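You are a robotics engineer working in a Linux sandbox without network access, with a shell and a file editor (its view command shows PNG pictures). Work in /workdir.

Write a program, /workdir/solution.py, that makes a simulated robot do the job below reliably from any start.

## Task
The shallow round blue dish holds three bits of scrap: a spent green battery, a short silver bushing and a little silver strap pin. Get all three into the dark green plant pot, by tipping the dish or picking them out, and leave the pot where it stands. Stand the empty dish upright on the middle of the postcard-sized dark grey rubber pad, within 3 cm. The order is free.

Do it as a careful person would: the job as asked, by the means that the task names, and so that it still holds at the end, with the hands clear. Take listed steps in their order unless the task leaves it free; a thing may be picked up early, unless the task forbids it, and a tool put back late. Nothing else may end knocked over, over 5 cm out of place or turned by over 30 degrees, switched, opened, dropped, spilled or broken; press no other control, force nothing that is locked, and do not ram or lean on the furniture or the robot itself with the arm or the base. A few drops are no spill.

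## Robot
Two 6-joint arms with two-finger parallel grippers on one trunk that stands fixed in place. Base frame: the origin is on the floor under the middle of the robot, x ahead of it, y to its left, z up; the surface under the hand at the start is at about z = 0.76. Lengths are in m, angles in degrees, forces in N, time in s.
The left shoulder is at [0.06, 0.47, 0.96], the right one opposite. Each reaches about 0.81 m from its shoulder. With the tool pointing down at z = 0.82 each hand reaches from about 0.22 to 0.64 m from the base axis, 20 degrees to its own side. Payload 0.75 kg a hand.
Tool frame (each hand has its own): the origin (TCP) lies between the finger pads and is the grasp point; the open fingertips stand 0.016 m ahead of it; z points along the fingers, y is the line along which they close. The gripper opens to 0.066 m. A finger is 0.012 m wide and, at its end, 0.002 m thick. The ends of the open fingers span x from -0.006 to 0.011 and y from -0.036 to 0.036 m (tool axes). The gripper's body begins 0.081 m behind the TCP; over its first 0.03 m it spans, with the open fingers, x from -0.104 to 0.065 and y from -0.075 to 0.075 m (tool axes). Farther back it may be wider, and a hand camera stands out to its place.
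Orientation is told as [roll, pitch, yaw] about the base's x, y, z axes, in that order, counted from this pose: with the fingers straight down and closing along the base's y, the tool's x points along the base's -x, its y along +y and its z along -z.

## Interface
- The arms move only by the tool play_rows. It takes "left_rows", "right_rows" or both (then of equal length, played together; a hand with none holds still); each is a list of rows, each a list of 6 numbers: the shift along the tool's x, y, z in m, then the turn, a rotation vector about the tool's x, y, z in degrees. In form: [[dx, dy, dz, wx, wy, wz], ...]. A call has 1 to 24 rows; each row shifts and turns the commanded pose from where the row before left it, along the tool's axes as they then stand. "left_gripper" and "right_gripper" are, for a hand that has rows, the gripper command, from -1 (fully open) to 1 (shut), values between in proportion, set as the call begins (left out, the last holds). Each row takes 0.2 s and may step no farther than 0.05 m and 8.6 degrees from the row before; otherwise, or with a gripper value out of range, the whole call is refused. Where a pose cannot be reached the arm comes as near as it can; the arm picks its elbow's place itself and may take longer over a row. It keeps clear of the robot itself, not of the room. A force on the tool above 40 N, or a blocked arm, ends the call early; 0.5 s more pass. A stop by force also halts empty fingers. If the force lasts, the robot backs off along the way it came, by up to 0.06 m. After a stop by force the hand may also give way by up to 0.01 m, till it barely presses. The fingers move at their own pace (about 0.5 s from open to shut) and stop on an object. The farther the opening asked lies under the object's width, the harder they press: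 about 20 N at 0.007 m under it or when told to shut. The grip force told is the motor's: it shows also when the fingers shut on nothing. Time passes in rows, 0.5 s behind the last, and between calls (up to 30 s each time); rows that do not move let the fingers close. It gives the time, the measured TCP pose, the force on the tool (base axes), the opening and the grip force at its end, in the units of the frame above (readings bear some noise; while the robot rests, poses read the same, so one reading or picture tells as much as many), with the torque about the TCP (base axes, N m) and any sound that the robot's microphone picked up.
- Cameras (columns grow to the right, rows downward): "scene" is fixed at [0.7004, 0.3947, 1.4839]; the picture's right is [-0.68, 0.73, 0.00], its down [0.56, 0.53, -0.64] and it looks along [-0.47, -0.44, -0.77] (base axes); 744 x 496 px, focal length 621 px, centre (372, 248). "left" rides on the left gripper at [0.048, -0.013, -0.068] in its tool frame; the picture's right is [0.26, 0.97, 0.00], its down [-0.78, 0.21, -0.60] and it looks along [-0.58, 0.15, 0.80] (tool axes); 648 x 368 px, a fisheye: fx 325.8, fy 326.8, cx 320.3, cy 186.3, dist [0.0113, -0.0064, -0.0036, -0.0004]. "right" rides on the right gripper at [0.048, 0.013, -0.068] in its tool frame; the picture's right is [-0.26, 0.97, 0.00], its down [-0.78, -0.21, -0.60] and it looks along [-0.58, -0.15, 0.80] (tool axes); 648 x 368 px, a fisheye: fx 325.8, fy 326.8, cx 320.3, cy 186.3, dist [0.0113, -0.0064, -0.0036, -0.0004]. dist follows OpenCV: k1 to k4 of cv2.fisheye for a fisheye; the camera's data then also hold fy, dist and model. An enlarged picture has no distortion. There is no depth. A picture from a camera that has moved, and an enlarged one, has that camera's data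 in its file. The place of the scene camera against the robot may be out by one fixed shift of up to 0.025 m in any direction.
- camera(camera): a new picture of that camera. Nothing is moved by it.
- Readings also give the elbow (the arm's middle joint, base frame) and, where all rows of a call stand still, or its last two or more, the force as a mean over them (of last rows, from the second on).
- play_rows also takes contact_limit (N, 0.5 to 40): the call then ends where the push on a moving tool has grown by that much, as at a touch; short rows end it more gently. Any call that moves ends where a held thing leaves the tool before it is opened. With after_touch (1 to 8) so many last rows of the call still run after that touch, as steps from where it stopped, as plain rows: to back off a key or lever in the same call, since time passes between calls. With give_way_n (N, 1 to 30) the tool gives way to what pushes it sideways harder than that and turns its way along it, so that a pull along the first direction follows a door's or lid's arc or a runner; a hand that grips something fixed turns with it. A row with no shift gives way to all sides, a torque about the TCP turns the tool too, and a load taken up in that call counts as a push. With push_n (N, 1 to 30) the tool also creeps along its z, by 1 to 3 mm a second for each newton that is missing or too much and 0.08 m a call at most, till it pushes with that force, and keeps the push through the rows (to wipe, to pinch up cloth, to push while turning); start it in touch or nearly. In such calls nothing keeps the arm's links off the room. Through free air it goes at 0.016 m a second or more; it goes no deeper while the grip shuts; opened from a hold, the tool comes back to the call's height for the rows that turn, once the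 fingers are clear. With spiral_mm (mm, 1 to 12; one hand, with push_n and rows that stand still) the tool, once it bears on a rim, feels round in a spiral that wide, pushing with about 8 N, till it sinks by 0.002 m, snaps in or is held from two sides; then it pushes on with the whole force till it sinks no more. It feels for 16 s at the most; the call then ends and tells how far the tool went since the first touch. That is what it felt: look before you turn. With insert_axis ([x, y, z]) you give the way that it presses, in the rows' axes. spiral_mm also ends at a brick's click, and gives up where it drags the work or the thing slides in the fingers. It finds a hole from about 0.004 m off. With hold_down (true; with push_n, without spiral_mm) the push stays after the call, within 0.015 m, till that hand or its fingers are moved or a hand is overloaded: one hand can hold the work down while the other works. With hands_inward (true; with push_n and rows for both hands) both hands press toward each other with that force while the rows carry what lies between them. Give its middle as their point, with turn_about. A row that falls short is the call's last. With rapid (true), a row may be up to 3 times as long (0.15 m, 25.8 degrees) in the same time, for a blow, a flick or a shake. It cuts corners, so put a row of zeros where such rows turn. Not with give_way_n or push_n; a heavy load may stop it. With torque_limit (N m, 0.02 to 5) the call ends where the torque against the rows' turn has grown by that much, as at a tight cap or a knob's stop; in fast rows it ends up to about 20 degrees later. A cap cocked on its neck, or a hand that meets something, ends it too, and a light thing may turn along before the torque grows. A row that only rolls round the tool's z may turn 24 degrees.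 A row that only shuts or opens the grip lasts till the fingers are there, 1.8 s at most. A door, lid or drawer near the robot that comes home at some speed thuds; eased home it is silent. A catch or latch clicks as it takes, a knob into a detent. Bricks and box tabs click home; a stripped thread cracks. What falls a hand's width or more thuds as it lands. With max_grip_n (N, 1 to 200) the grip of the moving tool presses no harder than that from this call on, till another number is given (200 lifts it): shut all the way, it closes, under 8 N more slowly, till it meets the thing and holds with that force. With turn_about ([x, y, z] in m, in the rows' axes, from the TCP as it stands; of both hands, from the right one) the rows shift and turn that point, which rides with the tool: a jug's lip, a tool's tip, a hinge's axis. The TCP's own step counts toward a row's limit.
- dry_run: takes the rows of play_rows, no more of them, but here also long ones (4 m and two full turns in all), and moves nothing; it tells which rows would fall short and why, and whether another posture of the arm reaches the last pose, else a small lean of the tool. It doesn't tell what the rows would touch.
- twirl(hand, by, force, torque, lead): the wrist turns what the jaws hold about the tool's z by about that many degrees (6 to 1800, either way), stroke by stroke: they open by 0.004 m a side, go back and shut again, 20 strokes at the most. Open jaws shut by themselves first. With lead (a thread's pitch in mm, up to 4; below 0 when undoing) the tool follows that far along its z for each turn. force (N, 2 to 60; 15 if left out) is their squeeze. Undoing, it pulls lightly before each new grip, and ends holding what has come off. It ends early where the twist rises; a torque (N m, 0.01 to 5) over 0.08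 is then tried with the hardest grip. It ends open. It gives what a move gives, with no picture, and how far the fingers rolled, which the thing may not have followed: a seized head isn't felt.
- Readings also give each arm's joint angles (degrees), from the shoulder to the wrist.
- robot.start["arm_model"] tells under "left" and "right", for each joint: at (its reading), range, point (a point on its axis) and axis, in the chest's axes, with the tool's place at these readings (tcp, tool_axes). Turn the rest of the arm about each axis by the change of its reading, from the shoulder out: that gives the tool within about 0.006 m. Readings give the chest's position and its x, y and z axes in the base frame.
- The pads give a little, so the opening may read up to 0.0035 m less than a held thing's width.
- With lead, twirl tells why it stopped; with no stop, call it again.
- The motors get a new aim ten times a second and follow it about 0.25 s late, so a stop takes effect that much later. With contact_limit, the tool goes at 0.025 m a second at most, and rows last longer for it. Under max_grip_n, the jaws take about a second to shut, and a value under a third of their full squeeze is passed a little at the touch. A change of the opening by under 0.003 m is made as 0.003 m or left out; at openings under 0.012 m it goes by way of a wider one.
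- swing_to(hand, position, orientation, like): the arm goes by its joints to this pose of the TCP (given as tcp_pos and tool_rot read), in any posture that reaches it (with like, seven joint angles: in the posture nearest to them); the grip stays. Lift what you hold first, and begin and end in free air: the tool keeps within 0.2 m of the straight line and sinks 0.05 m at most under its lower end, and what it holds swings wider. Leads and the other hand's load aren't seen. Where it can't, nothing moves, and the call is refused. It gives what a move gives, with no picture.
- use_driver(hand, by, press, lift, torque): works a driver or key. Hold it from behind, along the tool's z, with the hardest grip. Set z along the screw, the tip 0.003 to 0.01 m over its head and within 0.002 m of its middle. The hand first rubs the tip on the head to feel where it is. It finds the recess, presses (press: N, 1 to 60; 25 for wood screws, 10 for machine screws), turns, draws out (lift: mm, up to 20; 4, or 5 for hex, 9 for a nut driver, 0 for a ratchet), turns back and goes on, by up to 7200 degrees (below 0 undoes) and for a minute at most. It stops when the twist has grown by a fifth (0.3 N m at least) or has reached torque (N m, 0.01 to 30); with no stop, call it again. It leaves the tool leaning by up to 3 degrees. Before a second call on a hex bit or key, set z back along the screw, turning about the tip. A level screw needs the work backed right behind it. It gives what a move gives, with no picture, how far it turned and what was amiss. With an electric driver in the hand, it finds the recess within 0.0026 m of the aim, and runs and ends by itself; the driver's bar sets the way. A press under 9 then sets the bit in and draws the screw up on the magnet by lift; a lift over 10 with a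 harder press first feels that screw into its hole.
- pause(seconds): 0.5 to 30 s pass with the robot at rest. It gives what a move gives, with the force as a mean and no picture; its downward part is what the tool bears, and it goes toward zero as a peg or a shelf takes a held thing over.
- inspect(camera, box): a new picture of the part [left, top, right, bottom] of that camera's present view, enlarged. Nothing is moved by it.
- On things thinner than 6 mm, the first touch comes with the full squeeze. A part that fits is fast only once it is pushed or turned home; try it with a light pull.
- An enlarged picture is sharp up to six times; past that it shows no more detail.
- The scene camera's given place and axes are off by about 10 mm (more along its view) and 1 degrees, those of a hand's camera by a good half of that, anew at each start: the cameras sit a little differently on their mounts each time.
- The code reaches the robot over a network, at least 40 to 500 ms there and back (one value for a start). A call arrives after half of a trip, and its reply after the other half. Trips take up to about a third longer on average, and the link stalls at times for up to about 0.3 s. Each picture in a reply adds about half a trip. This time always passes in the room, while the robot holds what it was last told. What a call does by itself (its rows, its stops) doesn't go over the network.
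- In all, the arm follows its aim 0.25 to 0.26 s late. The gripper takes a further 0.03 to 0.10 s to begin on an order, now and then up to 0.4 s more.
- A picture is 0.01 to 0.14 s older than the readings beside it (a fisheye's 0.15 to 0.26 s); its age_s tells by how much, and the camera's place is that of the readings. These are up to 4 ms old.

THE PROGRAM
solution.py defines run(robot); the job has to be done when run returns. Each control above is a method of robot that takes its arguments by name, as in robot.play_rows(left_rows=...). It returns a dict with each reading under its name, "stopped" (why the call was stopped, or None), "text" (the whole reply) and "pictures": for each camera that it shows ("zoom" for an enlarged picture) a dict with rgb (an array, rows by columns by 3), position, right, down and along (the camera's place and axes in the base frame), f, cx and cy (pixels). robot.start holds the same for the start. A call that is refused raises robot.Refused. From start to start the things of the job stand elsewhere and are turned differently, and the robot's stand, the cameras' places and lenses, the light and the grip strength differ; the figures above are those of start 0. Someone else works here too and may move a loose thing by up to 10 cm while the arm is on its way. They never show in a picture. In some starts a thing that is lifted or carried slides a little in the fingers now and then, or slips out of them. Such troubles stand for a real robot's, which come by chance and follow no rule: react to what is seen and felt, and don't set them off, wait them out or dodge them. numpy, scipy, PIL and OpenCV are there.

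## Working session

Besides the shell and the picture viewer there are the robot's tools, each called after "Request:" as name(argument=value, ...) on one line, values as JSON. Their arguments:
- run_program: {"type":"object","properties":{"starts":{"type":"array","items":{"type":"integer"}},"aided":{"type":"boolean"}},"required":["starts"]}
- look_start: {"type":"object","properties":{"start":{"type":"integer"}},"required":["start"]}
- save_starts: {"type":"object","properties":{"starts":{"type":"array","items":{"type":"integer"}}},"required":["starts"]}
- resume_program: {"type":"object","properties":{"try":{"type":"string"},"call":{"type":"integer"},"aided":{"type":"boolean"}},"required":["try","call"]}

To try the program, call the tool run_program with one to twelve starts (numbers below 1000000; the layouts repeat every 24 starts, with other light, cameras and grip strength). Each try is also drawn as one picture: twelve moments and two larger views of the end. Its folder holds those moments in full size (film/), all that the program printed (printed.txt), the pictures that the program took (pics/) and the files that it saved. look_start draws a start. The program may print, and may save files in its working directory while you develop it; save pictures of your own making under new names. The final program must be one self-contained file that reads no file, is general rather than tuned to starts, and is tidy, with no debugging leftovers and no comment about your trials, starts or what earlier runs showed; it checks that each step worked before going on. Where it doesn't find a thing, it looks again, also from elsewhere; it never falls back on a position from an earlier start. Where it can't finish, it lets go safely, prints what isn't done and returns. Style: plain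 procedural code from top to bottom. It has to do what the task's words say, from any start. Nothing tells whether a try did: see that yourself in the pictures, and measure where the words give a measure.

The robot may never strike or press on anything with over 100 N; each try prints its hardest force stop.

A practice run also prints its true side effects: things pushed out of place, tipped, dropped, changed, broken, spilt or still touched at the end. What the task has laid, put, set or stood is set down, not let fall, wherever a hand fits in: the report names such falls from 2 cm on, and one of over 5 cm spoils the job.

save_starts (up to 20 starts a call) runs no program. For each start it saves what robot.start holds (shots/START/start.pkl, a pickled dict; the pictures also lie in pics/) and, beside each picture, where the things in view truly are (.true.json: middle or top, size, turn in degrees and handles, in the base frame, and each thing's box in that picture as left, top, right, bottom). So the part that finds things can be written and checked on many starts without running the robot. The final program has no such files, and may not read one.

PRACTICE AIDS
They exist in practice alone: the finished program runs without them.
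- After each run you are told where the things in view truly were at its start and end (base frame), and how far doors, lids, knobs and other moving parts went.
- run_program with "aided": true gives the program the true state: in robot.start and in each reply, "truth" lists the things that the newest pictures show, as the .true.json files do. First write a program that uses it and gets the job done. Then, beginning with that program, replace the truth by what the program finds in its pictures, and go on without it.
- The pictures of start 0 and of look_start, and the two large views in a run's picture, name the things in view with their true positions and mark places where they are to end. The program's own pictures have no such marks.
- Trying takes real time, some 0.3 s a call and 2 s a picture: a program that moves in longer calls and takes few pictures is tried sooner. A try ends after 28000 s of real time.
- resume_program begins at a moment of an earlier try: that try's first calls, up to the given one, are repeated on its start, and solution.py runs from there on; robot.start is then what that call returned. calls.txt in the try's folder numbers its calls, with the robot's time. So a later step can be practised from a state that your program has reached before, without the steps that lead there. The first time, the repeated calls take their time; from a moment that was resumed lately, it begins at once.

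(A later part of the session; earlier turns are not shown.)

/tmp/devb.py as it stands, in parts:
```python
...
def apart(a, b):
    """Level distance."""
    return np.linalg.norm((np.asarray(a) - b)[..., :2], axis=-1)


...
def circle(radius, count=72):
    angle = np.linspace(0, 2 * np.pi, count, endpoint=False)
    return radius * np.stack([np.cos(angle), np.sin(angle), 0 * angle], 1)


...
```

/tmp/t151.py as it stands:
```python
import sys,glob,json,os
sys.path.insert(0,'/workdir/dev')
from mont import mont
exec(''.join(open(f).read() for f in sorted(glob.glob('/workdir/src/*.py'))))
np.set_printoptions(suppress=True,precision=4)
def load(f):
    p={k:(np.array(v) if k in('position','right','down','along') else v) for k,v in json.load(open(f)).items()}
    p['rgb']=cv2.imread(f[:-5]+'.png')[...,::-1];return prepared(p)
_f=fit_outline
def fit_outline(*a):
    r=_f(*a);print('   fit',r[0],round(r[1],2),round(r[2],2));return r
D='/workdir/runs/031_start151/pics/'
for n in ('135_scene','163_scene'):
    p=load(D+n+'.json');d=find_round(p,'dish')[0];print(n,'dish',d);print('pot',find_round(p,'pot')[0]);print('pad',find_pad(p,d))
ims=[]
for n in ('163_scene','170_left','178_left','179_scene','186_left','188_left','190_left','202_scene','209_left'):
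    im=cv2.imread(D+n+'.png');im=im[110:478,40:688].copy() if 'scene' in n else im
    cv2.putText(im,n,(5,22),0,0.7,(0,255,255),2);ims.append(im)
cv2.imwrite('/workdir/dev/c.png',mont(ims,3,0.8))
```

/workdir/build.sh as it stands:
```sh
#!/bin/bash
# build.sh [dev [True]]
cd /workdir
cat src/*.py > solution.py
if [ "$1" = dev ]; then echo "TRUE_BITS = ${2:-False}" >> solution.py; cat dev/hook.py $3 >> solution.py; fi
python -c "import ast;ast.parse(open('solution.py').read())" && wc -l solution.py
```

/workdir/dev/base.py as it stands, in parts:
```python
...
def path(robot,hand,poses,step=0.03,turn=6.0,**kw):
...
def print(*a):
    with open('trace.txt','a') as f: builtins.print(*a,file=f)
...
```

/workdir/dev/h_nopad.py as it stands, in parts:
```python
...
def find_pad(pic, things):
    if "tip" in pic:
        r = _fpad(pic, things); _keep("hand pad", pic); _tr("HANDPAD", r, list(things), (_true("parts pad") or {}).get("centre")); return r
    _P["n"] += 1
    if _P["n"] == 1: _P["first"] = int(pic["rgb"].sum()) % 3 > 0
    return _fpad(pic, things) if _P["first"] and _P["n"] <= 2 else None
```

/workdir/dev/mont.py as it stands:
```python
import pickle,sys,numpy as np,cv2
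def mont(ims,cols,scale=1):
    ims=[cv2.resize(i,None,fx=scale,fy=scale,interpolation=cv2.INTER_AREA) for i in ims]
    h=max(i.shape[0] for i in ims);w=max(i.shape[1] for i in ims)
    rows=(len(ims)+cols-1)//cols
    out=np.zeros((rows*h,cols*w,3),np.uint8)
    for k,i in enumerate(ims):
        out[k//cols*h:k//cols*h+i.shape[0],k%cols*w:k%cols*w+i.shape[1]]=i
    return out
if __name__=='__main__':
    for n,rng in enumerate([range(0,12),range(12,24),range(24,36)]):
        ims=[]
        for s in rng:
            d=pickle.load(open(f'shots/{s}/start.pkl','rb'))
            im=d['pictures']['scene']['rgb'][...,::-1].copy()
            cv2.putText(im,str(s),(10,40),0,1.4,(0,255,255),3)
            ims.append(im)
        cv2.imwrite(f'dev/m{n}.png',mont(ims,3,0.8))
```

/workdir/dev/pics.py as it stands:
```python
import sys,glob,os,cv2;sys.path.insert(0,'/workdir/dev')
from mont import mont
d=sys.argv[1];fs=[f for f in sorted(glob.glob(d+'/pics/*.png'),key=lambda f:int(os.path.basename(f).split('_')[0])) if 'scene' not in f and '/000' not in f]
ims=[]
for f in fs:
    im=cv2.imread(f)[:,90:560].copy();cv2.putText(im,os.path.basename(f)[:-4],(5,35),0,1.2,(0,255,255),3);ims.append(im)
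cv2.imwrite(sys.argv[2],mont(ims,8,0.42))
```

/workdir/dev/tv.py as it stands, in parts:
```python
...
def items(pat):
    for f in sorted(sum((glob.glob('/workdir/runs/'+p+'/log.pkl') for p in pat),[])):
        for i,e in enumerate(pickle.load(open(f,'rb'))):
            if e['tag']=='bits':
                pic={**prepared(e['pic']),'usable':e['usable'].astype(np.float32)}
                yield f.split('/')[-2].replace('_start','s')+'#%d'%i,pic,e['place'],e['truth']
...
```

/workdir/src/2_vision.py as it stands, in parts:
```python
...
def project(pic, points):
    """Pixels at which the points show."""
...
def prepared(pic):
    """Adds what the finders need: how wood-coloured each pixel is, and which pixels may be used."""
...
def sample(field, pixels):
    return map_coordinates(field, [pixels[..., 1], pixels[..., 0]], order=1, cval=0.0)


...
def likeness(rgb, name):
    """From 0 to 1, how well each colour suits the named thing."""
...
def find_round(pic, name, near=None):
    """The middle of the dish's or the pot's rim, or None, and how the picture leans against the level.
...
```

View /workdir/dev/c.png

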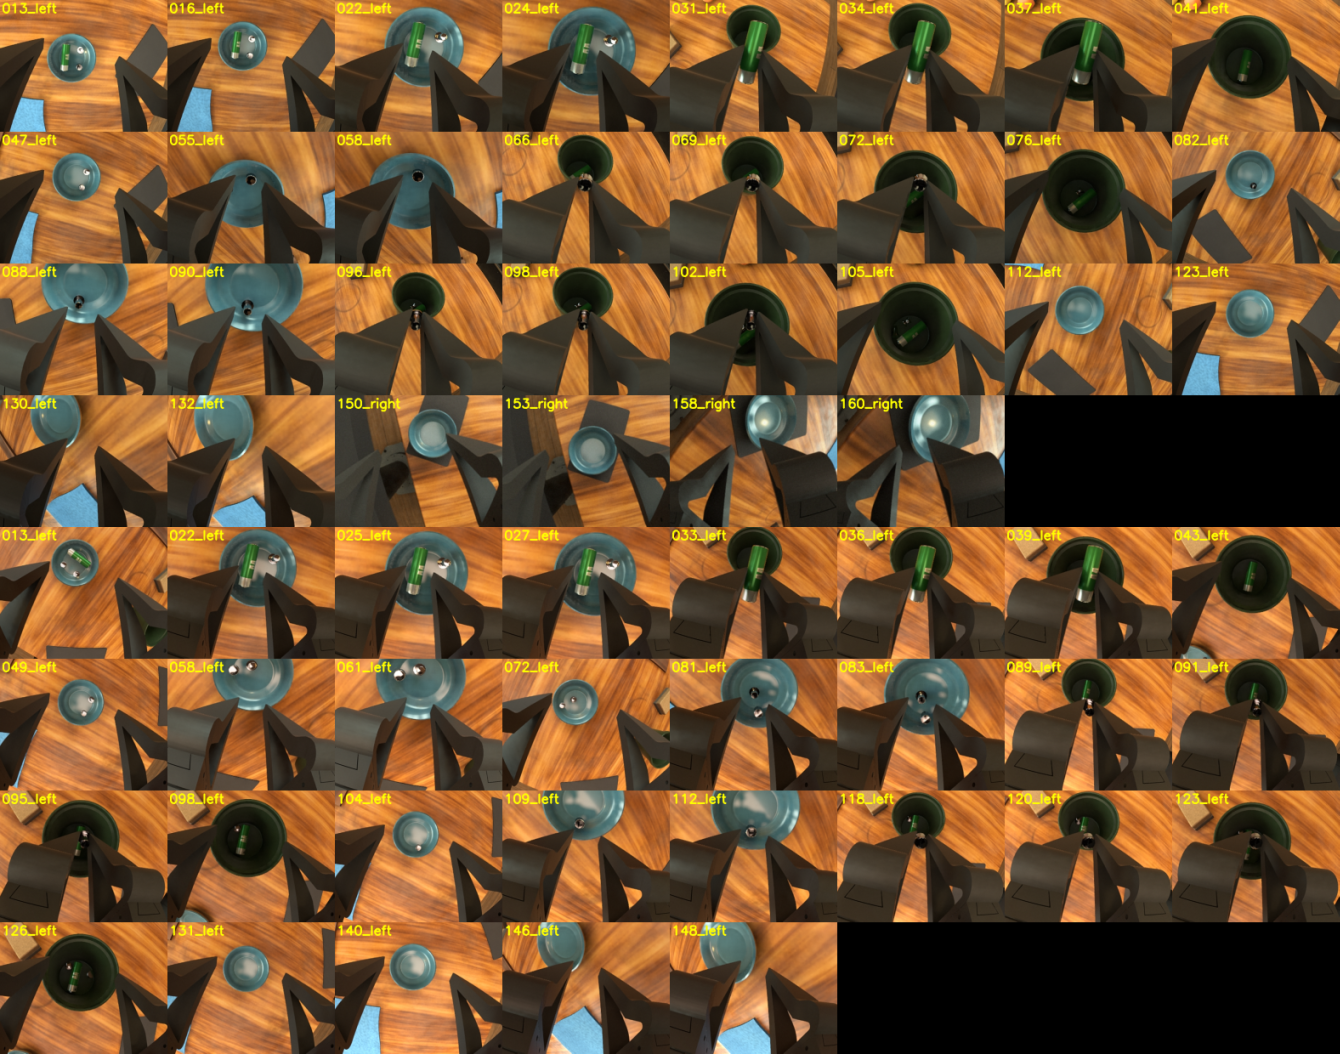

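View /workdir/dev/d.png

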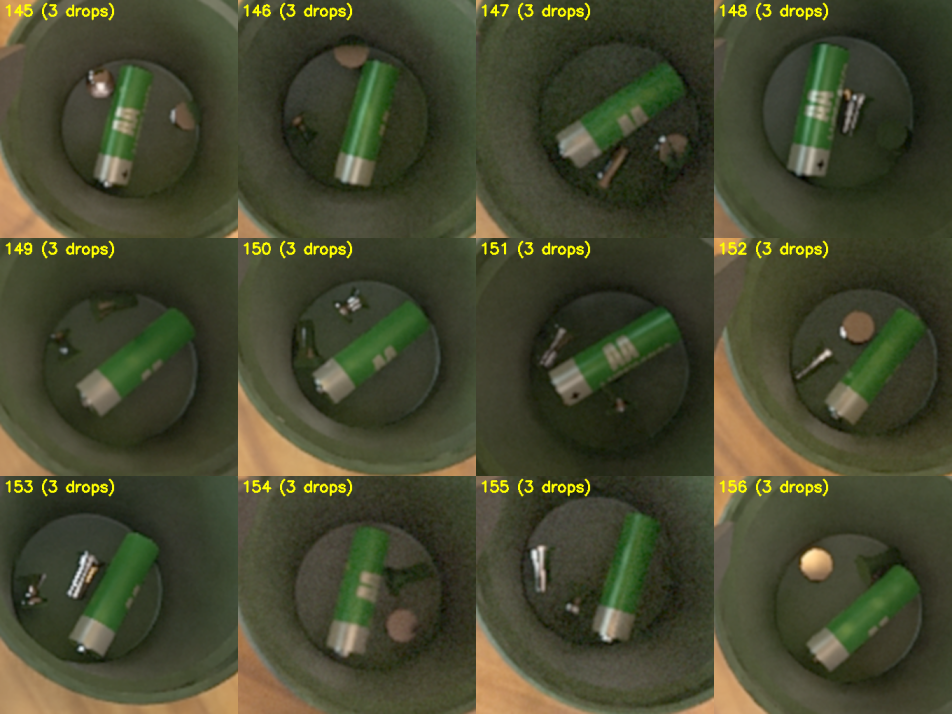

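```bash
cd /workdir && cat > /tmp/t150.py <<'E'
import sys,glob,json,os
import cv2;cv2.setNumThreads(1)
exec(''.join(open(f).read() for f in sorted(glob.glob('/workdir/src/*.py'))))
np.set_printoptions(suppress=True,precision=3)
from multiprocessing import Pool
def load(f):
    p={k:(np.array(v) if k in('position','right','down','along') else v) for k,v in json.load(open(f)).items()}
    p['rgb']=cv2.imread(f[:-5]+'.png')[...,::-1];return prepared(p)
F=[];_f=fit_outline
def fit_outline(*a):
    r=_f(*a);F.append(r);return r
def one(d):
    fs=sorted(glob.glob(d+'/pics/*scene.json'),key=lambda f:int(os.path.basename(f).split('_')[0]));out=[];ref={}
    for f in fs[1:]:
        p=load(f)
        for n in('dish','pot'):
            F.clear();q=find_round(p,n)[0]
            if q is None: continue
            v,a,b=max([x for x in F if x[2]>0.6],key=lambda x:x[1]*x[2]);ref.setdefault(n,(q,v[2]))
            out.append((n,d[-3:],os.path.basename(f)[:3],round(float(apart(q,ref[n][0]))*1e3,1),round(float(a),2),round(float(b),2),round(float(v[2]-ref[n][1])*1e3),f==fs[-1] or f==fs[1]))
    return out
with Pool(2) as P: R=sum(P.map(one,sorted(glob.glob('/workdir/runs/0[23][791]_start1*')),1),[])
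for n in('dish','pot'):
    Q=[r for r in R if r[0]==n];print(n,len(Q),'parked min on_edge',sorted(r[5] for r in Q if r[7])[:6],'in_view',min(r[4] for r in Q if r[7]))
    print(' off',[r[1:7] for r in Q if 5<r[3]<60 and not r[7]])
p=load('/workdir/runs/031_start150/pics/124_scene.json');q=find_round(p,'dish')[0];im=p['rgb'][...,::-1].copy()
for u in project(p,q+circle(0.045,36)): cv2.circle(im,tuple(u.round().astype(int)),1,(0,255,255),-1)
u=project(p,q);cv2.imwrite('/workdir/dev/c.png',cv2.resize(cv2.getRectSubPix(im,(200,160),(float(u[0]),float(u[1]))),None,fx=2.5,fy=2.5))
E
time python /tmp/t150.py
```

```text
dish 459 parked min on_edge [0.71, 0.76, 0.82, 0.83, 0.83, 0.85] in_view 1.0
 off [('138', '134', 6.8, 1.0, 1.0, -1), ('138', '138', 6.8, 1.0, 1.0, -2), ('138', '144', 6.8, 1.0, 1.0, -1), ('144', '043', 5.4, 1.0, 1.0, 0), ('144', '049', 5.3, 1.0, 1.0, 0), ('144', '079', 5.3, 1.0, 1.0, -1), ('144', '085', 5.3, 1.0, 1.0, 0), ('145', '132', 5.3, 1.0, 1.0, -1), ('145', '136', 5.3, 1.0, 1.0, -1), ('145', '141', 5.3, 1.0, 1.0, -1), ('150', '124', 27.8, 1.0, 0.7, -42), ('152', '112', 6.0, 1.0, 1.0, -1), ('152', '118', 6.0, 1.0, 1.0, -1), ('152', '123', 6.0, 1.0, 1.0, -1), ('152', '129', 6.5, 1.0, 0.88, -2)]
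pot 452 parked min on_edge [0.91, 0.92, 0.93, 0.93, 0.95, 0.96] in_view 1.0
 off []
real	1m7.979s
user	2m10.530s
sys	0m1.463s
```

View /workdir/dev/c.png

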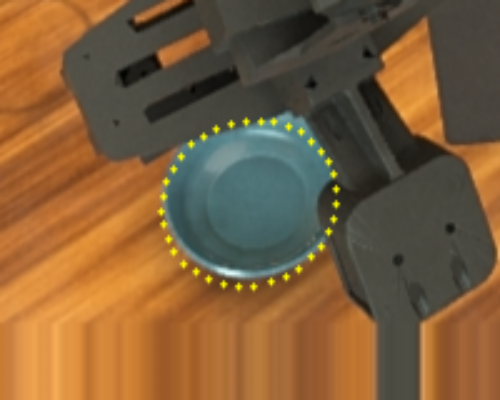

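```bash
cd /workdir && ./build.sh && grep -cE "truth|pickle|open\(|_tr\(" solution.py; awk 'length>120' solution.py | wc -l; cp solution.py solution_v033.py
```

```text
1179 solution.py
0
0
```

Request:
run_program(starts=[157,158,159,160,161,162,163,164,165,166,167,168])

```text
start 157: the program ran to its end; ended at 285 s after 123 calls; force stops 0; side effects: none; picture: runs/033_start157/film.png
truly, at the start (base frame, m): aa battery middle [0.462, 0.13, 0.774], turned -90.0 degrees; plant pot middle [0.404, -0.155, 0.803], turned 179.0 degrees; tuner bushing middle [0.434, 0.114, 0.775], turned -90.0 degrees; strap pin middle [0.434, 0.146, 0.772], turned -90.0 degrees; pick dish middle [0.45, 0.13, 0.772], turned -90.0 degrees; parts pad middle [0.286, 0.016, 0.761], turned 151.0 degrees; sanding block middle [0.57, -0.08, 0.773], turned -20.0 degrees; cross screwdriver middle [0.55, -0.31, 0.775], turned -82.0 degrees; flat screwdriver middle [0.605, -0.31, 0.775], turned -86.0 degrees; rosewood blank middle [0.67, 0.05, 0.763], turned -87.0 degrees
truly, at the end (base frame, m): plant pot middle [0.403, -0.156, 0.803], turned 179.0 degrees; tuner bushing middle [0.401, -0.174, 0.772], turned -114.0 degrees; strap pin middle [0.379, -0.158, 0.77], turned 113.0 degrees; pick dish middle [0.284, 0.011, 0.774], turned -113.0 degrees; parts pad middle [0.286, 0.016, 0.761], turned 150.0 degrees; cross screwdriver middle [0.55, -0.31, 0.775], turned -82.0 degrees; buffing cloth middle [0.603, 0.328, 0.763], its own corners [[0.496, 0.425, 0.763], [0.504, 0.228, 0.763], [0.703, 0.235, 0.763], [0.695, 0.432, 0.763]], 100% lying open; flat screwdriver middle [0.605, -0.31, 0.775], turned -86.0 degrees

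start 158: the program ran to its end; ended at 275 s after 117 calls; force stops 0; side effects: none; picture: runs/033_start158/film.png
truly, at the start (base frame, m): aa battery middle [0.462, 0.13, 0.774], turned -90.0 degrees; plant pot middle [0.447, -0.084, 0.803], turned -37.0 degrees; tuner bushing middle [0.434, 0.114, 0.775], turned -90.0 degrees; strap pin middle [0.434, 0.146, 0.772], turned -90.0 degrees; pick dish middle [0.45, 0.13, 0.772], turned -90.0 degrees; parts pad middle [0.32, -0.019, 0.761], turned -78.0 degrees; sanding block middle [0.57, -0.08, 0.773], turned -20.0 degrees; cross screwdriver middle [0.55, -0.31, 0.775], turned -82.0 degrees; flat screwdriver middle [0.605, -0.31, 0.775], turned -86.0 degrees; rosewood blank middle [0.67, 0.05, 0.763], turned -87.0 degrees
truly, at the end (base frame, m): aa battery middle [0.445, -0.089, 0.771], turned -76.0 degrees; plant pot middle [0.447, -0.084, 0.803], turned -37.0 degrees; pick dish middle [0.318, -0.018, 0.774], turned -109.0 degrees; parts pad middle [0.32, -0.019, 0.761], turned -78.0 degrees; cross screwdriver middle [0.55, -0.31, 0.775], turned -82.0 degrees; buffing cloth middle [0.603, 0.328, 0.763], its own corners [[0.496, 0.425, 0.763], [0.504, 0.228, 0.763], [0.703, 0.235, 0.763], [0.695, 0.432, 0.763]], 100% lying open; flat screwdriver middle [0.605, -0.31, 0.775], turned -86.0 degrees

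start 159: the program ran to its end; ended at 263 s after 123 calls; force stops 0; side effects: none; picture: runs/033_start159/film.png
truly, at the start (base frame, m): aa battery middle [0.462, 0.13, 0.774], turned -90.0 degrees; plant pot middle [0.401, -0.05, 0.803], turned 175.0 degrees; tuner bushing middle [0.434, 0.114, 0.775], turned -90.0 degrees; strap pin middle [0.434, 0.146, 0.772], turned -90.0 degrees; pick dish middle [0.45, 0.13, 0.772], turned -90.0 degrees; parts pad middle [0.311, 0.192, 0.761], turned 179.0 degrees; buffing cloth middle [0.603, 0.328, 0.763], its own corners [[0.496, 0.424, 0.763], [0.504, 0.228, 0.763], [0.703, 0.235, 0.763], [0.695, 0.432, 0.763]], 100% lying open; guitar pick middle [0.531, 0.558, 0.761], turned 60.0 degrees; sanding block middle [0.57, -0.08, 0.773], turned -20.0 degrees
truly, at the end (base frame, m): plant pot middle [0.401, -0.051, 0.803], turned 175.0 degrees; pick dish middle [0.29, 0.097, 0.774], turned -135.0 degrees; parts pad middle [0.291, 0.104, 0.761], turned 177.0 degrees; cross screwdriver middle [0.55, -0.31, 0.775], turned -82.0 degrees; flat screwdriver middle [0.605, -0.31, 0.775], turned -86.0 degrees

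start 160: the program ran to its end; ended at 272 s after 122 calls; force stops 0; side effects: none; picture: runs/033_start160/film.png
truly, at the start (base frame, m): aa battery middle [0.462, 0.13, 0.774], turned -90.0 degrees; plant pot middle [0.437, -0.068, 0.803], turned -109.0 degrees; tuner bushing middle [0.434, 0.114, 0.775], turned -90.0 degrees; strap pin middle [0.434, 0.146, 0.772], turned -90.0 degrees; pick dish middle [0.45, 0.13, 0.772], turned -90.0 degrees; parts pad middle [0.309, 0.012, 0.761], turned -91.0 degrees; sanding block middle [0.57, -0.08, 0.773], turned -20.0 degrees; buffing cloth middle [0.603, 0.328, 0.763], its own corners [[0.496, 0.425, 0.763], [0.504, 0.228, 0.763], [0.703, 0.235, 0.763], [0.695, 0.432, 0.763]], 100% lying open
truly, at the end (base frame, m): aa battery middle [0.433, -0.07, 0.771], turned -76.0 degrees; plant pot middle [0.439, -0.071, 0.803], turned -109.0 degrees; tuner bushing middle [0.444, -0.053, 0.769], turned -178.0 degrees; strap pin middle [0.45, -0.079, 0.77], turned -124.0 degrees; pick dish middle [0.308, 0.008, 0.774], turned -111.0 degrees; parts pad middle [0.309, 0.012, 0.761], turned -91.0 degrees; cross screwdriver middle [0.55, -0.31, 0.775], turned -82.0 degrees; buffing cloth middle [0.603, 0.328, 0.763], its own corners [[0.496, 0.425, 0.763], [0.504, 0.228, 0.763], [0.703, 0.235, 0.763], [0.695, 0.432, 0.763]], 100% lying open; flat screwdriver middle [0.605, -0.31, 0.775], turned -86.0 degrees

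start 161: the program ran to its end; ended at 223 s after 120 calls; force stops 0; side effects: none; picture: runs/033_start161/film.png
truly, at the start (base frame, m): aa battery middle [0.462, 0.03, 0.774], turned -90.0 degrees; plant pot middle [0.45, -0.08, 0.803], turned -1.0 degrees; tuner bushing middle [0.434, 0.014, 0.775], turned -90.0 degrees; strap pin middle [0.434, 0.046, 0.772], turned -90.0 degrees; pick dish middle [0.45, 0.03, 0.772], turned -90.0 degrees; parts pad middle [0.292, -0.139, 0.761], turned 133.0 degrees; buffing cloth middle [0.603, 0.228, 0.763], its own corners [[0.496, 0.325, 0.763], [0.504, 0.128, 0.763], [0.703, 0.135, 0.763], [0.695, 0.332, 0.763]], 100% lying open; sanding block middle [0.57, -0.18, 0.773], turned -20.0 degrees
truly, at the end (base frame, m): aa battery middle [0.449, -0.084, 0.771], turned -71.0 degrees; plant pot middle [0.45, -0.08, 0.803], turned -1.0 degrees; tuner bushing middle [0.435, -0.097, 0.769], turned 45.0 degrees; pick dish middle [0.282, -0.145, 0.774], turned -52.0 degrees; parts pad middle [0.292, -0.139, 0.761], turned 133.0 degrees; cross screwdriver middle [0.55, -0.41, 0.775], turned -82.0 degrees; flat screwdriver middle [0.605, -0.41, 0.775], turned -86.0 degrees

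start 162: the program ran to its end; ended at 255 s after 117 calls; force stops 0; side effects: none; picture: runs/033_start162/film.png
truly, at the start (base frame, m): aa battery middle [0.512, 0.18, 0.774], turned -90.0 degrees; plant pot middle [0.456, -0.062, 0.803], turned 80.0 degrees; tuner bushing middle [0.484, 0.164, 0.775], turned -90.0 degrees; strap pin middle [0.484, 0.196, 0.772], turned -90.0 degrees; pick dish middle [0.5, 0.18, 0.772], turned -90.0 degrees; parts pad middle [0.317, 0.023, 0.761], turned 22.0 degrees
truly, at the end (base frame, m): aa battery middle [0.461, -0.061, 0.771], turned -71.0 degrees; plant pot middle [0.456, -0.062, 0.803], turned 80.0 degrees; tuner bushing middle [0.441, -0.083, 0.773], turned 152.0 degrees; strap pin middle [0.438, -0.046, 0.77], turned -58.0 degrees; pick dish middle [0.313, 0.016, 0.774], turned -147.0 degrees; parts pad middle [0.317, 0.023, 0.761], turned 22.0 degrees

start 163: the program ran to its end; ended at 386 s after 172 calls; force stops 0; side effects: none; picture: runs/033_start163/film.png
truly, at the start (base frame, m): aa battery middle [0.462, 0.03, 0.774], turned -90.0 degrees; plant pot middle [0.466, -0.152, 0.803], turned -3.0 degrees; tuner bushing middle [0.434, 0.014, 0.775], turned -90.0 degrees; strap pin middle [0.434, 0.046, 0.772], turned -90.0 degrees; pick dish middle [0.45, 0.03, 0.772], turned -90.0 degrees; parts pad middle [0.311, -0.13, 0.761], turned 118.0 degrees; sanding block middle [0.57, -0.18, 0.773], turned -20.0 degrees; buffing cloth middle [0.603, 0.228, 0.763], its own corners [[0.496, 0.324, 0.763], [0.504, 0.128, 0.763], [0.703, 0.135, 0.763], [0.695, 0.332, 0.763]], 100% lying open; cross screwdriver middle [0.55, -0.41, 0.775], turned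 -82.0 degrees; flat screwdriver middle [0.605, -0.41, 0.775], turned -86.0 degrees
truly, at the end (base frame, m): aa battery middle [0.477, -0.156, 0.771], turned -85.0 degrees; plant pot middle [0.466, -0.157, 0.803], turned -1.0 degrees; tuner bushing middle [0.459, -0.154, 0.769], turned 49.0 degrees; pick dish middle [0.306, -0.124, 0.774], turned -110.0 degrees; parts pad middle [0.311, -0.13, 0.761], turned 118.0 degrees; guitar pick middle [0.531, 0.458, 0.761], turned 60.0 degrees; guitar pick middle [0.533, 0.584, 0.761], turned -40.0 degrees; guitar pick middle [0.56, 0.528, 0.761], turned 10.0 degrees; guitar pick middle [0.548, 0.641, 0.761], turned -90.0 degrees; guitar jack plug middle [0.63, 0.578, 0.767], turned 177.0 degrees

start 164: the program ran to its end; ended at 272 s after 122 calls; force stops 0; side effects: none; picture: runs/033_start164/film.png
truly, at the start (base frame, m): aa battery middle [0.512, 0.18, 0.774], turned -90.0 degrees; plant pot middle [0.486, -0.049, 0.803], turned 32.0 degrees; tuner bushing middle [0.484, 0.164, 0.775], turned -90.0 degrees; strap pin middle [0.484, 0.196, 0.772], turned -90.0 degrees; pick dish middle [0.5, 0.18, 0.772], turned -90.0 degrees; parts pad middle [0.297, 0.001, 0.761], turned 120.0 degrees; sanding block middle [0.62, -0.03, 0.773], turned -20.0 degrees; cross screwdriver middle [0.6, -0.26, 0.775], turned -82.0 degrees; flat screwdriver middle [0.655, -0.26, 0.775], turned -86.0 degrees
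truly, at the end (base frame, m): plant pot middle [0.486, -0.049, 0.803], turned 31.0 degrees; pick dish middle [0.293, -0.003, 0.774], turned -121.0 degrees; parts pad middle [0.297, 0.001, 0.761], turned 120.0 degrees

start 165: the program ran to its end; ended at 226 s after 117 calls; force stops 0; side effects: none; picture: runs/033_start165/film.png
truly, at the start (base frame, m): aa battery middle [0.462, 0.03, 0.774], turned -90.0 degrees; plant pot middle [0.4, -0.089, 0.803], turned -137.0 degrees; tuner bushing middle [0.434, 0.014, 0.775], turned -90.0 degrees; strap pin middle [0.434, 0.046, 0.772], turned -90.0 degrees; pick dish middle [0.45, 0.03, 0.772], turned -90.0 degrees; parts pad middle [0.286, 0.057, 0.761], turned 20.0 degrees; buffing cloth middle [0.603, 0.228, 0.763], its own corners [[0.496, 0.325, 0.763], [0.504, 0.128, 0.763], [0.703, 0.135, 0.763], [0.695, 0.332, 0.763]], 100% lying open; sanding block middle [0.57, -0.18, 0.773], turned -20.0 degrees; guitar pick middle [0.531, 0.458, 0.761], turned 60.0 degrees; cross screwdriver middle [0.55, -0.41, 0.775], turned -82.0 degrees
truly, at the end (base frame, m): aa battery middle [0.39, -0.092, 0.771], turned -81.0 degrees; plant pot middle [0.4, -0.09, 0.803], turned -137.0 degrees; pick dish middle [0.285, 0.059, 0.774], turned -132.0 degrees; parts pad middle [0.286, 0.057, 0.761], turned 20.0 degrees; cross screwdriver middle [0.55, -0.41, 0.775], turned -82.0 degrees; flat screwdriver middle [0.605, -0.41, 0.775], turned -86.0 degrees

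start 166: the program ran to its end; ended at 241 s after 117 calls; force stops 0; side effects: none; picture: runs/033_start166/film.png
truly, at the start (base frame, m): aa battery middle [0.512, 0.18, 0.774], turned -90.0 degrees; plant pot middle [0.496, -0.108, 0.803], turned 6.0 degrees; tuner bushing middle [0.484, 0.164, 0.775], turned -90.0 degrees; strap pin middle [0.484, 0.196, 0.772], turned -90.0 degrees; pick dish middle [0.5, 0.18, 0.772], turned -90.0 degrees; parts pad middle [0.323, -0.008, 0.761], turned 170.0 degrees; sanding block middle [0.62, -0.03, 0.773], turned -20.0 degrees; cross screwdriver middle [0.6, -0.26, 0.775], turned -82.0 degrees; buffing cloth middle [0.653, 0.378, 0.763], its own corners [[0.546, 0.474, 0.763], [0.554, 0.278, 0.763], [0.753, 0.285, 0.763], [0.745, 0.482, 0.763]], 100% lying open; flat screwdriver middle [0.655, -0.26, 0.775], turned -86.0 degrees
truly, at the end (base frame, m): plant pot middle [0.495, -0.108, 0.803], turned 6.0 degrees; pick dish middle [0.323, -0.009, 0.774], turned -116.0 degrees; parts pad middle [0.323, -0.008, 0.761], turned 170.0 degrees
truly, parts that move: polisher switch turns from -24 (shut) to 24 (open) degrees: -24 at the start, -24 to -24 on the way, -24 at the end

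start 167: the program ran to its end; ended at 235 s after 117 calls; force stops 0; side effects: none; picture: runs/033_start167/film.png
truly, at the start (base frame, m): aa battery middle [0.462, 0.03, 0.774], turned -90.0 degrees; plant pot middle [0.436, -0.156, 0.803], turned -88.0 degrees; tuner bushing middle [0.434, 0.014, 0.775], turned -90.0 degrees; strap pin middle [0.434, 0.046, 0.772], turned -90.0 degrees; pick dish middle [0.45, 0.03, 0.772], turned -90.0 degrees; parts pad middle [0.306, -0.027, 0.761], turned 69.0 degrees; sanding block middle [0.57, -0.18, 0.773], turned -20.0 degrees; cross screwdriver middle [0.55, -0.41, 0.775], turned -82.0 degrees; buffing cloth middle [0.603, 0.228, 0.763], its own corners [[0.496, 0.325, 0.763], [0.504, 0.128, 0.763], [0.703, 0.135, 0.763], [0.695, 0.332, 0.763]], 100% lying open; flat screwdriver middle [0.605, -0.41, 0.775], turned -86.0 degrees; rosewood blank middle [0.67, -0.05, 0.763], turned -87.0 degrees; brass control plate middle [0.71, -0.25, 0.761], turned -70.0 degrees
truly, at the end (base frame, m): plant pot middle [0.436, -0.158, 0.803], turned -88.0 degrees; strap pin middle [0.412, -0.152, 0.769], turned 165.0 degrees; pick dish middle [0.303, -0.028, 0.774], turned -109.0 degrees; parts pad middle [0.306, -0.027, 0.761], turned 69.0 degrees; cross screwdriver middle [0.55, -0.41, 0.775], turned -82.0 degrees; flat screwdriver middle [0.605, -0.41, 0.775], turned -86.0 degrees

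start 168: the program ran to its end; ended at 286 s after 143 calls; force stops 0; side effects: none; picture: runs/033_start168/film.png
truly, at the start (base frame, m): aa battery middle [0.512, 0.18, 0.774], turned -90.0 degrees; plant pot middle [0.47, -0.097, 0.803], turned 5.0 degrees; tuner bushing middle [0.484, 0.164, 0.775], turned -90.0 degrees; strap pin middle [0.484, 0.196, 0.772], turned -90.0 degrees; pick dish middle [0.5, 0.18, 0.772], turned -90.0 degrees; parts pad middle [0.288, 0.084, 0.761], turned 107.0 degrees; sanding block middle [0.62, -0.03, 0.773], turned -20.0 degrees
truly, at the end (base frame, m): aa battery middle [0.459, -0.098, 0.771], turned -87.0 degrees; plant pot middle [0.47, -0.097, 0.803], turned 4.0 degrees; tuner bushing middle [0.476, -0.094, 0.772], turned -176.0 degrees; strap pin middle [0.493, -0.091, 0.769], turned 75.0 degrees; pick dish middle [0.288, 0.083, 0.774], turned -152.0 degrees; parts pad middle [0.288, 0.084, 0.761], turned 107.0 degrees
```

```bash
cd /workdir && cat runs/033*/printed.txt; python dev/chk.py runs/033_start*; python dev/pics.py runs/033_start163 dev/p163.png; for s in 159 163 168; do echo $s; ls runs/033_start$s/pics/*.png | xargs -n1 basename | sed 's/.png//' | tr '\n' ' '; echo; done; python - <<'E'
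import cv2
cv2.imwrite('/workdir/dev/d.png',cv2.resize(cv2.imread('/workdir/dev/a.png'),None,fx=0.75,fy=0.75,interpolation=cv2.INTER_AREA))
E
```

```text
159
000_left 000_right 000_scene 007_scene 008_scene 014_left 015_scene 017_left 018_scene 027_left 029_left 036_left 038_left 042_left 045_left 046_scene 051_left 052_scene 057_left 059_left 062_left 068_left 071_left 074_left 078_left 079_scene 084_left 085_scene 091_left 093_left 101_left 103_left 107_left 110_left 111_scene 115_left 117_scene 122_scene 127_left 128_scene 133_left 136_left 150_scene 
163
000_left 000_right 000_scene 007_scene 008_scene 012_scene 017_left 020_left 022_left 025_left 029_scene 036_left 037_scene 042_left 044_left 051_left 054_left 057_left 061_left 062_scene 073_right 074_scene 079_right 081_right 087_right 089_right 093_right 096_right 097_scene 102_right 103_scene 110_right 112_right 118_right 120_right 124_right 127_right 128_scene 132_right 133_scene 137_scene 138_scene 141_scene 145_left 148_left 150_left 152_left 161_left 162_scene 169_left 171_left 184_scene 185_scene 188_scene 192_left 194_left 197_left 199_left 
168
000_left 000_right 000_scene 007_scene 008_scene 013_left 014_scene 022_left 025_left 027_left 033_left 036_left 039_left 043_left 044_scene 049_left 050_scene 056_left 059_left 067_left 070_left 073_left 077_left 078_scene 083_left 084_scene 089_left 091_left 097_left 099_left 103_left 106_left 107_scene 112_left 113_scene 118_scene 123_left 124_scene 131_left 133_left 146_scene 151_right 152_scene 157_right 159_right 172_scene Traceback (most recent call last):
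  File "/workdir/dev/chk.py", line 15, in <module>
    if np.linalg.norm(a['position']-b['position'])<0.008 and apart(b['position'],pot)<0.115 and b['position'][2]>0.9: rel.append(b)
                                                             ~~~~~^^^^^^^^^^^^^^^^^^^
  File "<string>", line 95, in apart
TypeError: unsupported operand type(s) for -: 'float' and 'NoneType'
```

View /workdir/dev/d.png

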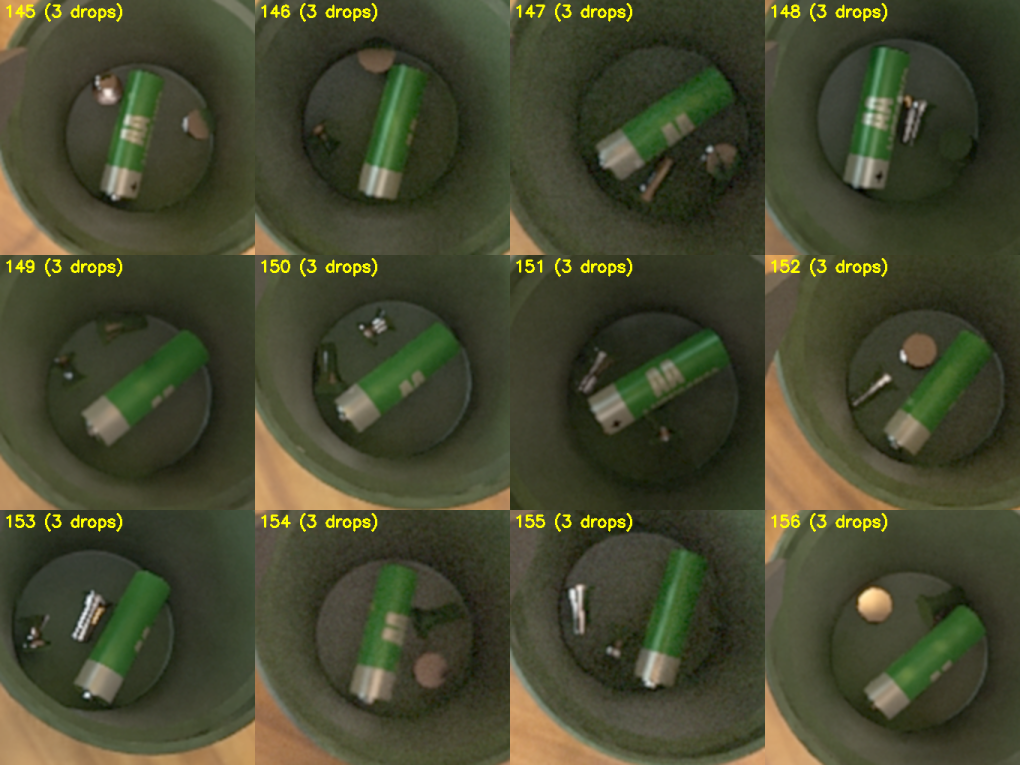

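View /workdir/dev/p163.png

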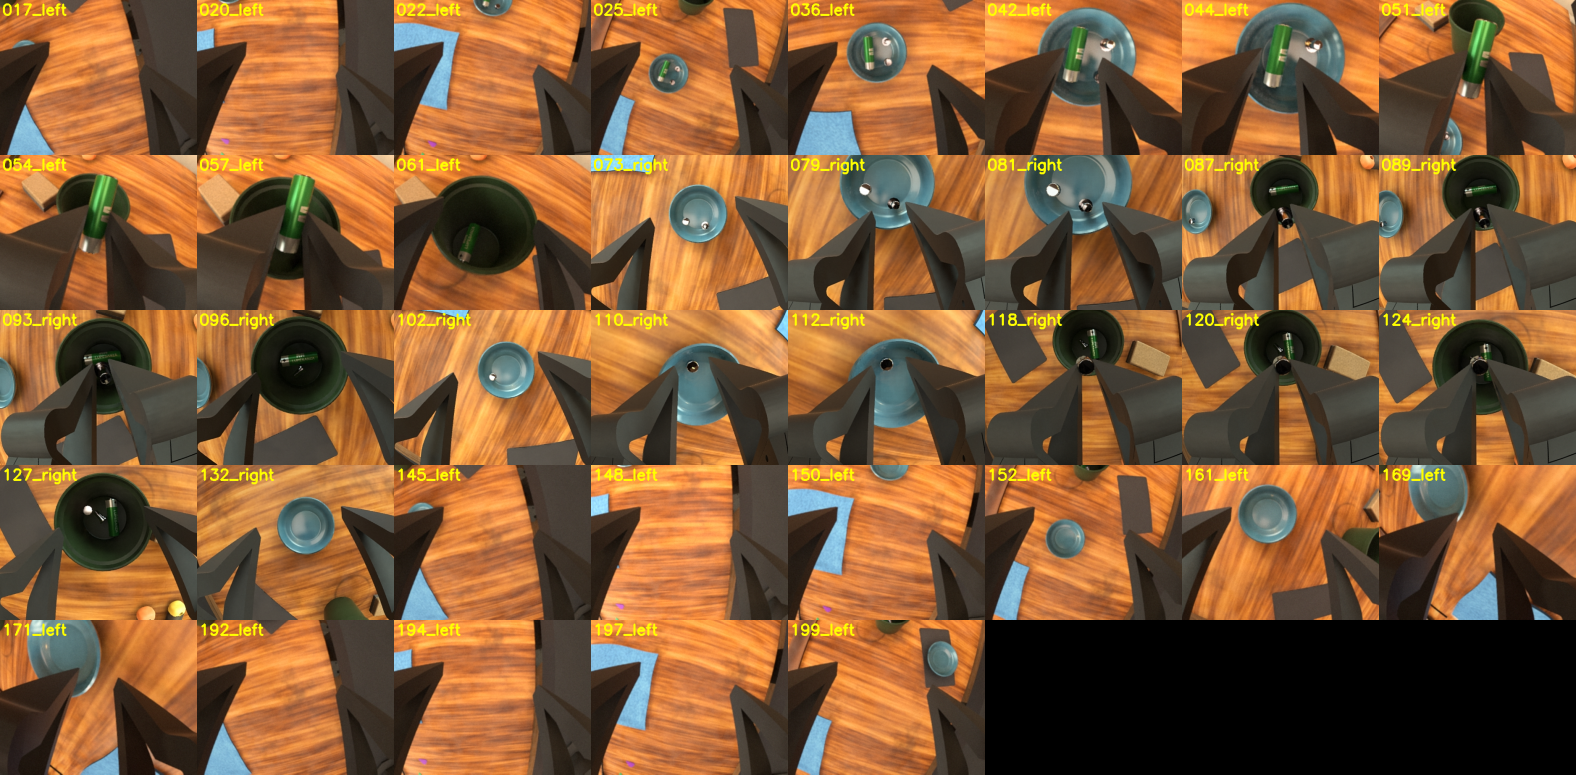

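```bash
cd /workdir && cat > /tmp/t163.py <<'E'
exec(open('/tmp/t151.py').read().split("D='/work")[0])
_b=best_places
def best_places(*a):
    r=_b(*a);print('  best',a[1],[x[0] for x in r]);return r
p=load('/workdir/runs/033_start163/pics/007_scene.json');print(find_round(p,'pot')[0])
u=project(p,np.array([0.466,-0.152,0.81]))
ims=[p['rgb'][...,::-1],np.dstack([likeness(p['smooth'],'pot')*255]*3).astype(np.uint8),np.dstack([(p['warmth']*200).clip(0,255)]*3).astype(np.uint8)]
cv2.imwrite('/workdir/dev/c.png',np.hstack([cv2.resize(cv2.getRectSubPix(np.ascontiguousarray(i),(170,170),(float(u[0]),float(u[1]))),None,fx=2,fy=2) for i in ims]))
fit_outline=_f;best_places=_b
rows=[]
for d in sorted(glob.glob('/workdir/runs/0[123]*_start*')):
    if d.split('/')[-1][:3] not in('018','020','021','025','027','029','031','033'): continue
    fs=sorted(glob.glob(d+'/pics/*scene.json'),key=lambda f:int(os.path.basename(f).split('_')[0]));p=load(fs[1]);row=[d[-3:]]
    for n,default in(('pot',[0.466,-0.152,0.845]),('dish',None)):
        q=find_round(p,n)[0]
        if q is None: q=find_round(p,n,np.array(default))[0]
        if q is None: q=np.array(default)
        px=project(p,q+np.vstack([circle(r,16) for r in(0.012,0.022,0.032)]));c=np.stack([sample(p['smooth'][...,k],px) for k in range(3)],1)
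        m=np.median(c,0);t=m.sum()+20
        row+=[likeness(c,n).mean(),(m[1]-m[2])/t,(m[0]-m[1])/t,t]
    rows.append(row)
for k,n in((1,'pot'),(5,'dish')):
    print(n,'likeness (g-b)/t (r-g)/t total');[print('  ',r[0],np.round(r[k:k+4],3)) for r in sorted(rows,key=lambda r:r[k])[:7]]
    A=np.array([r[k:k+4] for r in rows]);print('  min',A.min(0),'median',np.median(A,0),'max',A.max(0))
E
python /tmp/t163.py
```

```text
  best pot [array([ 0.52 , -0.132,  0.845])]
   fit [ 0.4904 -0.1483  0.8689 -0.     -0.    ] 1.0 0.82
[ 0.5179 -0.1198  0.845 ]Traceback (most recent call last):
  File "/tmp/t163.py", line 16, in <module>
    if q is None: q=find_round(p,n,np.array(default))[0]
                    ~~~~~~~~~~^^^^^^^^^^^^^^^^^^^^^^^
  File "<string>", line 309, in find_round
  File "<string>", line 109, in zone_around
IndexError: too many indices for array: array is 0-dimensional, but 1 were indexed
```

View /workdir/dev/c.png

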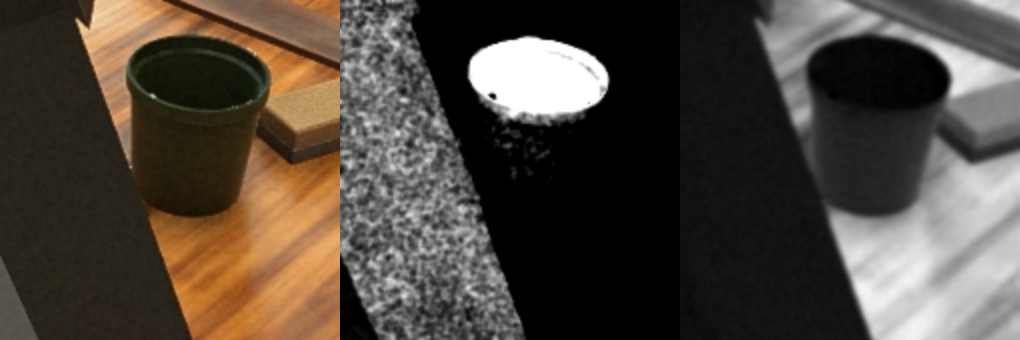

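```bash
cd /workdir && cat > /tmp/t163b.py <<'E'
exec(open('/tmp/t151.py').read().split("_f=fit_outline")[0])
ims=[]
for n in ('000','007','012','062','184','188'):
    p=load('/workdir/runs/033_start163/pics/%s_scene.json'%n);t={k:q for k in('dish','pot') if (q:=find_round(p,k)[0]) is not None}
    print(n,list(t),find_pad(p,t));im=p['rgb'][...,::-1].copy();cv2.putText(im,n,(5,32),0,1.2,(0,255,255),2);ims.append(im)
print(p['position'],p['along'])
cv2.imwrite('/workdir/dev/c.png',mont(ims,3,0.55))
P=np.array([json.load(open(f))['position'] for f in glob.glob('/workdir/runs/0[123]*_start*/pics/000_scene.json')]);print(np.percentile(P,[0,2,10,50,90,98,100],axis=0))
E
python /tmp/t163b.py
```

```text
000 ['dish', 'pot'] [ 0.3564 -0.1012  0.762 ]
007 ['pot'] None
012 ['dish'] None
062 ['pot'] None
184 ['dish', 'pot'] None
188 ['dish'] None
[-0.1207 -0.5163  1.3062] [ 0.5954  0.6161 -0.5157]
[[-0.229  -0.6622  1.3037]
 [-0.1234 -0.5525  1.3059]
 [ 0.3245 -0.3275  1.3244]
 [ 0.7578  0.0261  1.4205]
 [ 0.868   0.3996  1.5309]
 [ 0.9098  0.6014  1.5613]
 [ 0.9559  0.6618  1.7982]]
```

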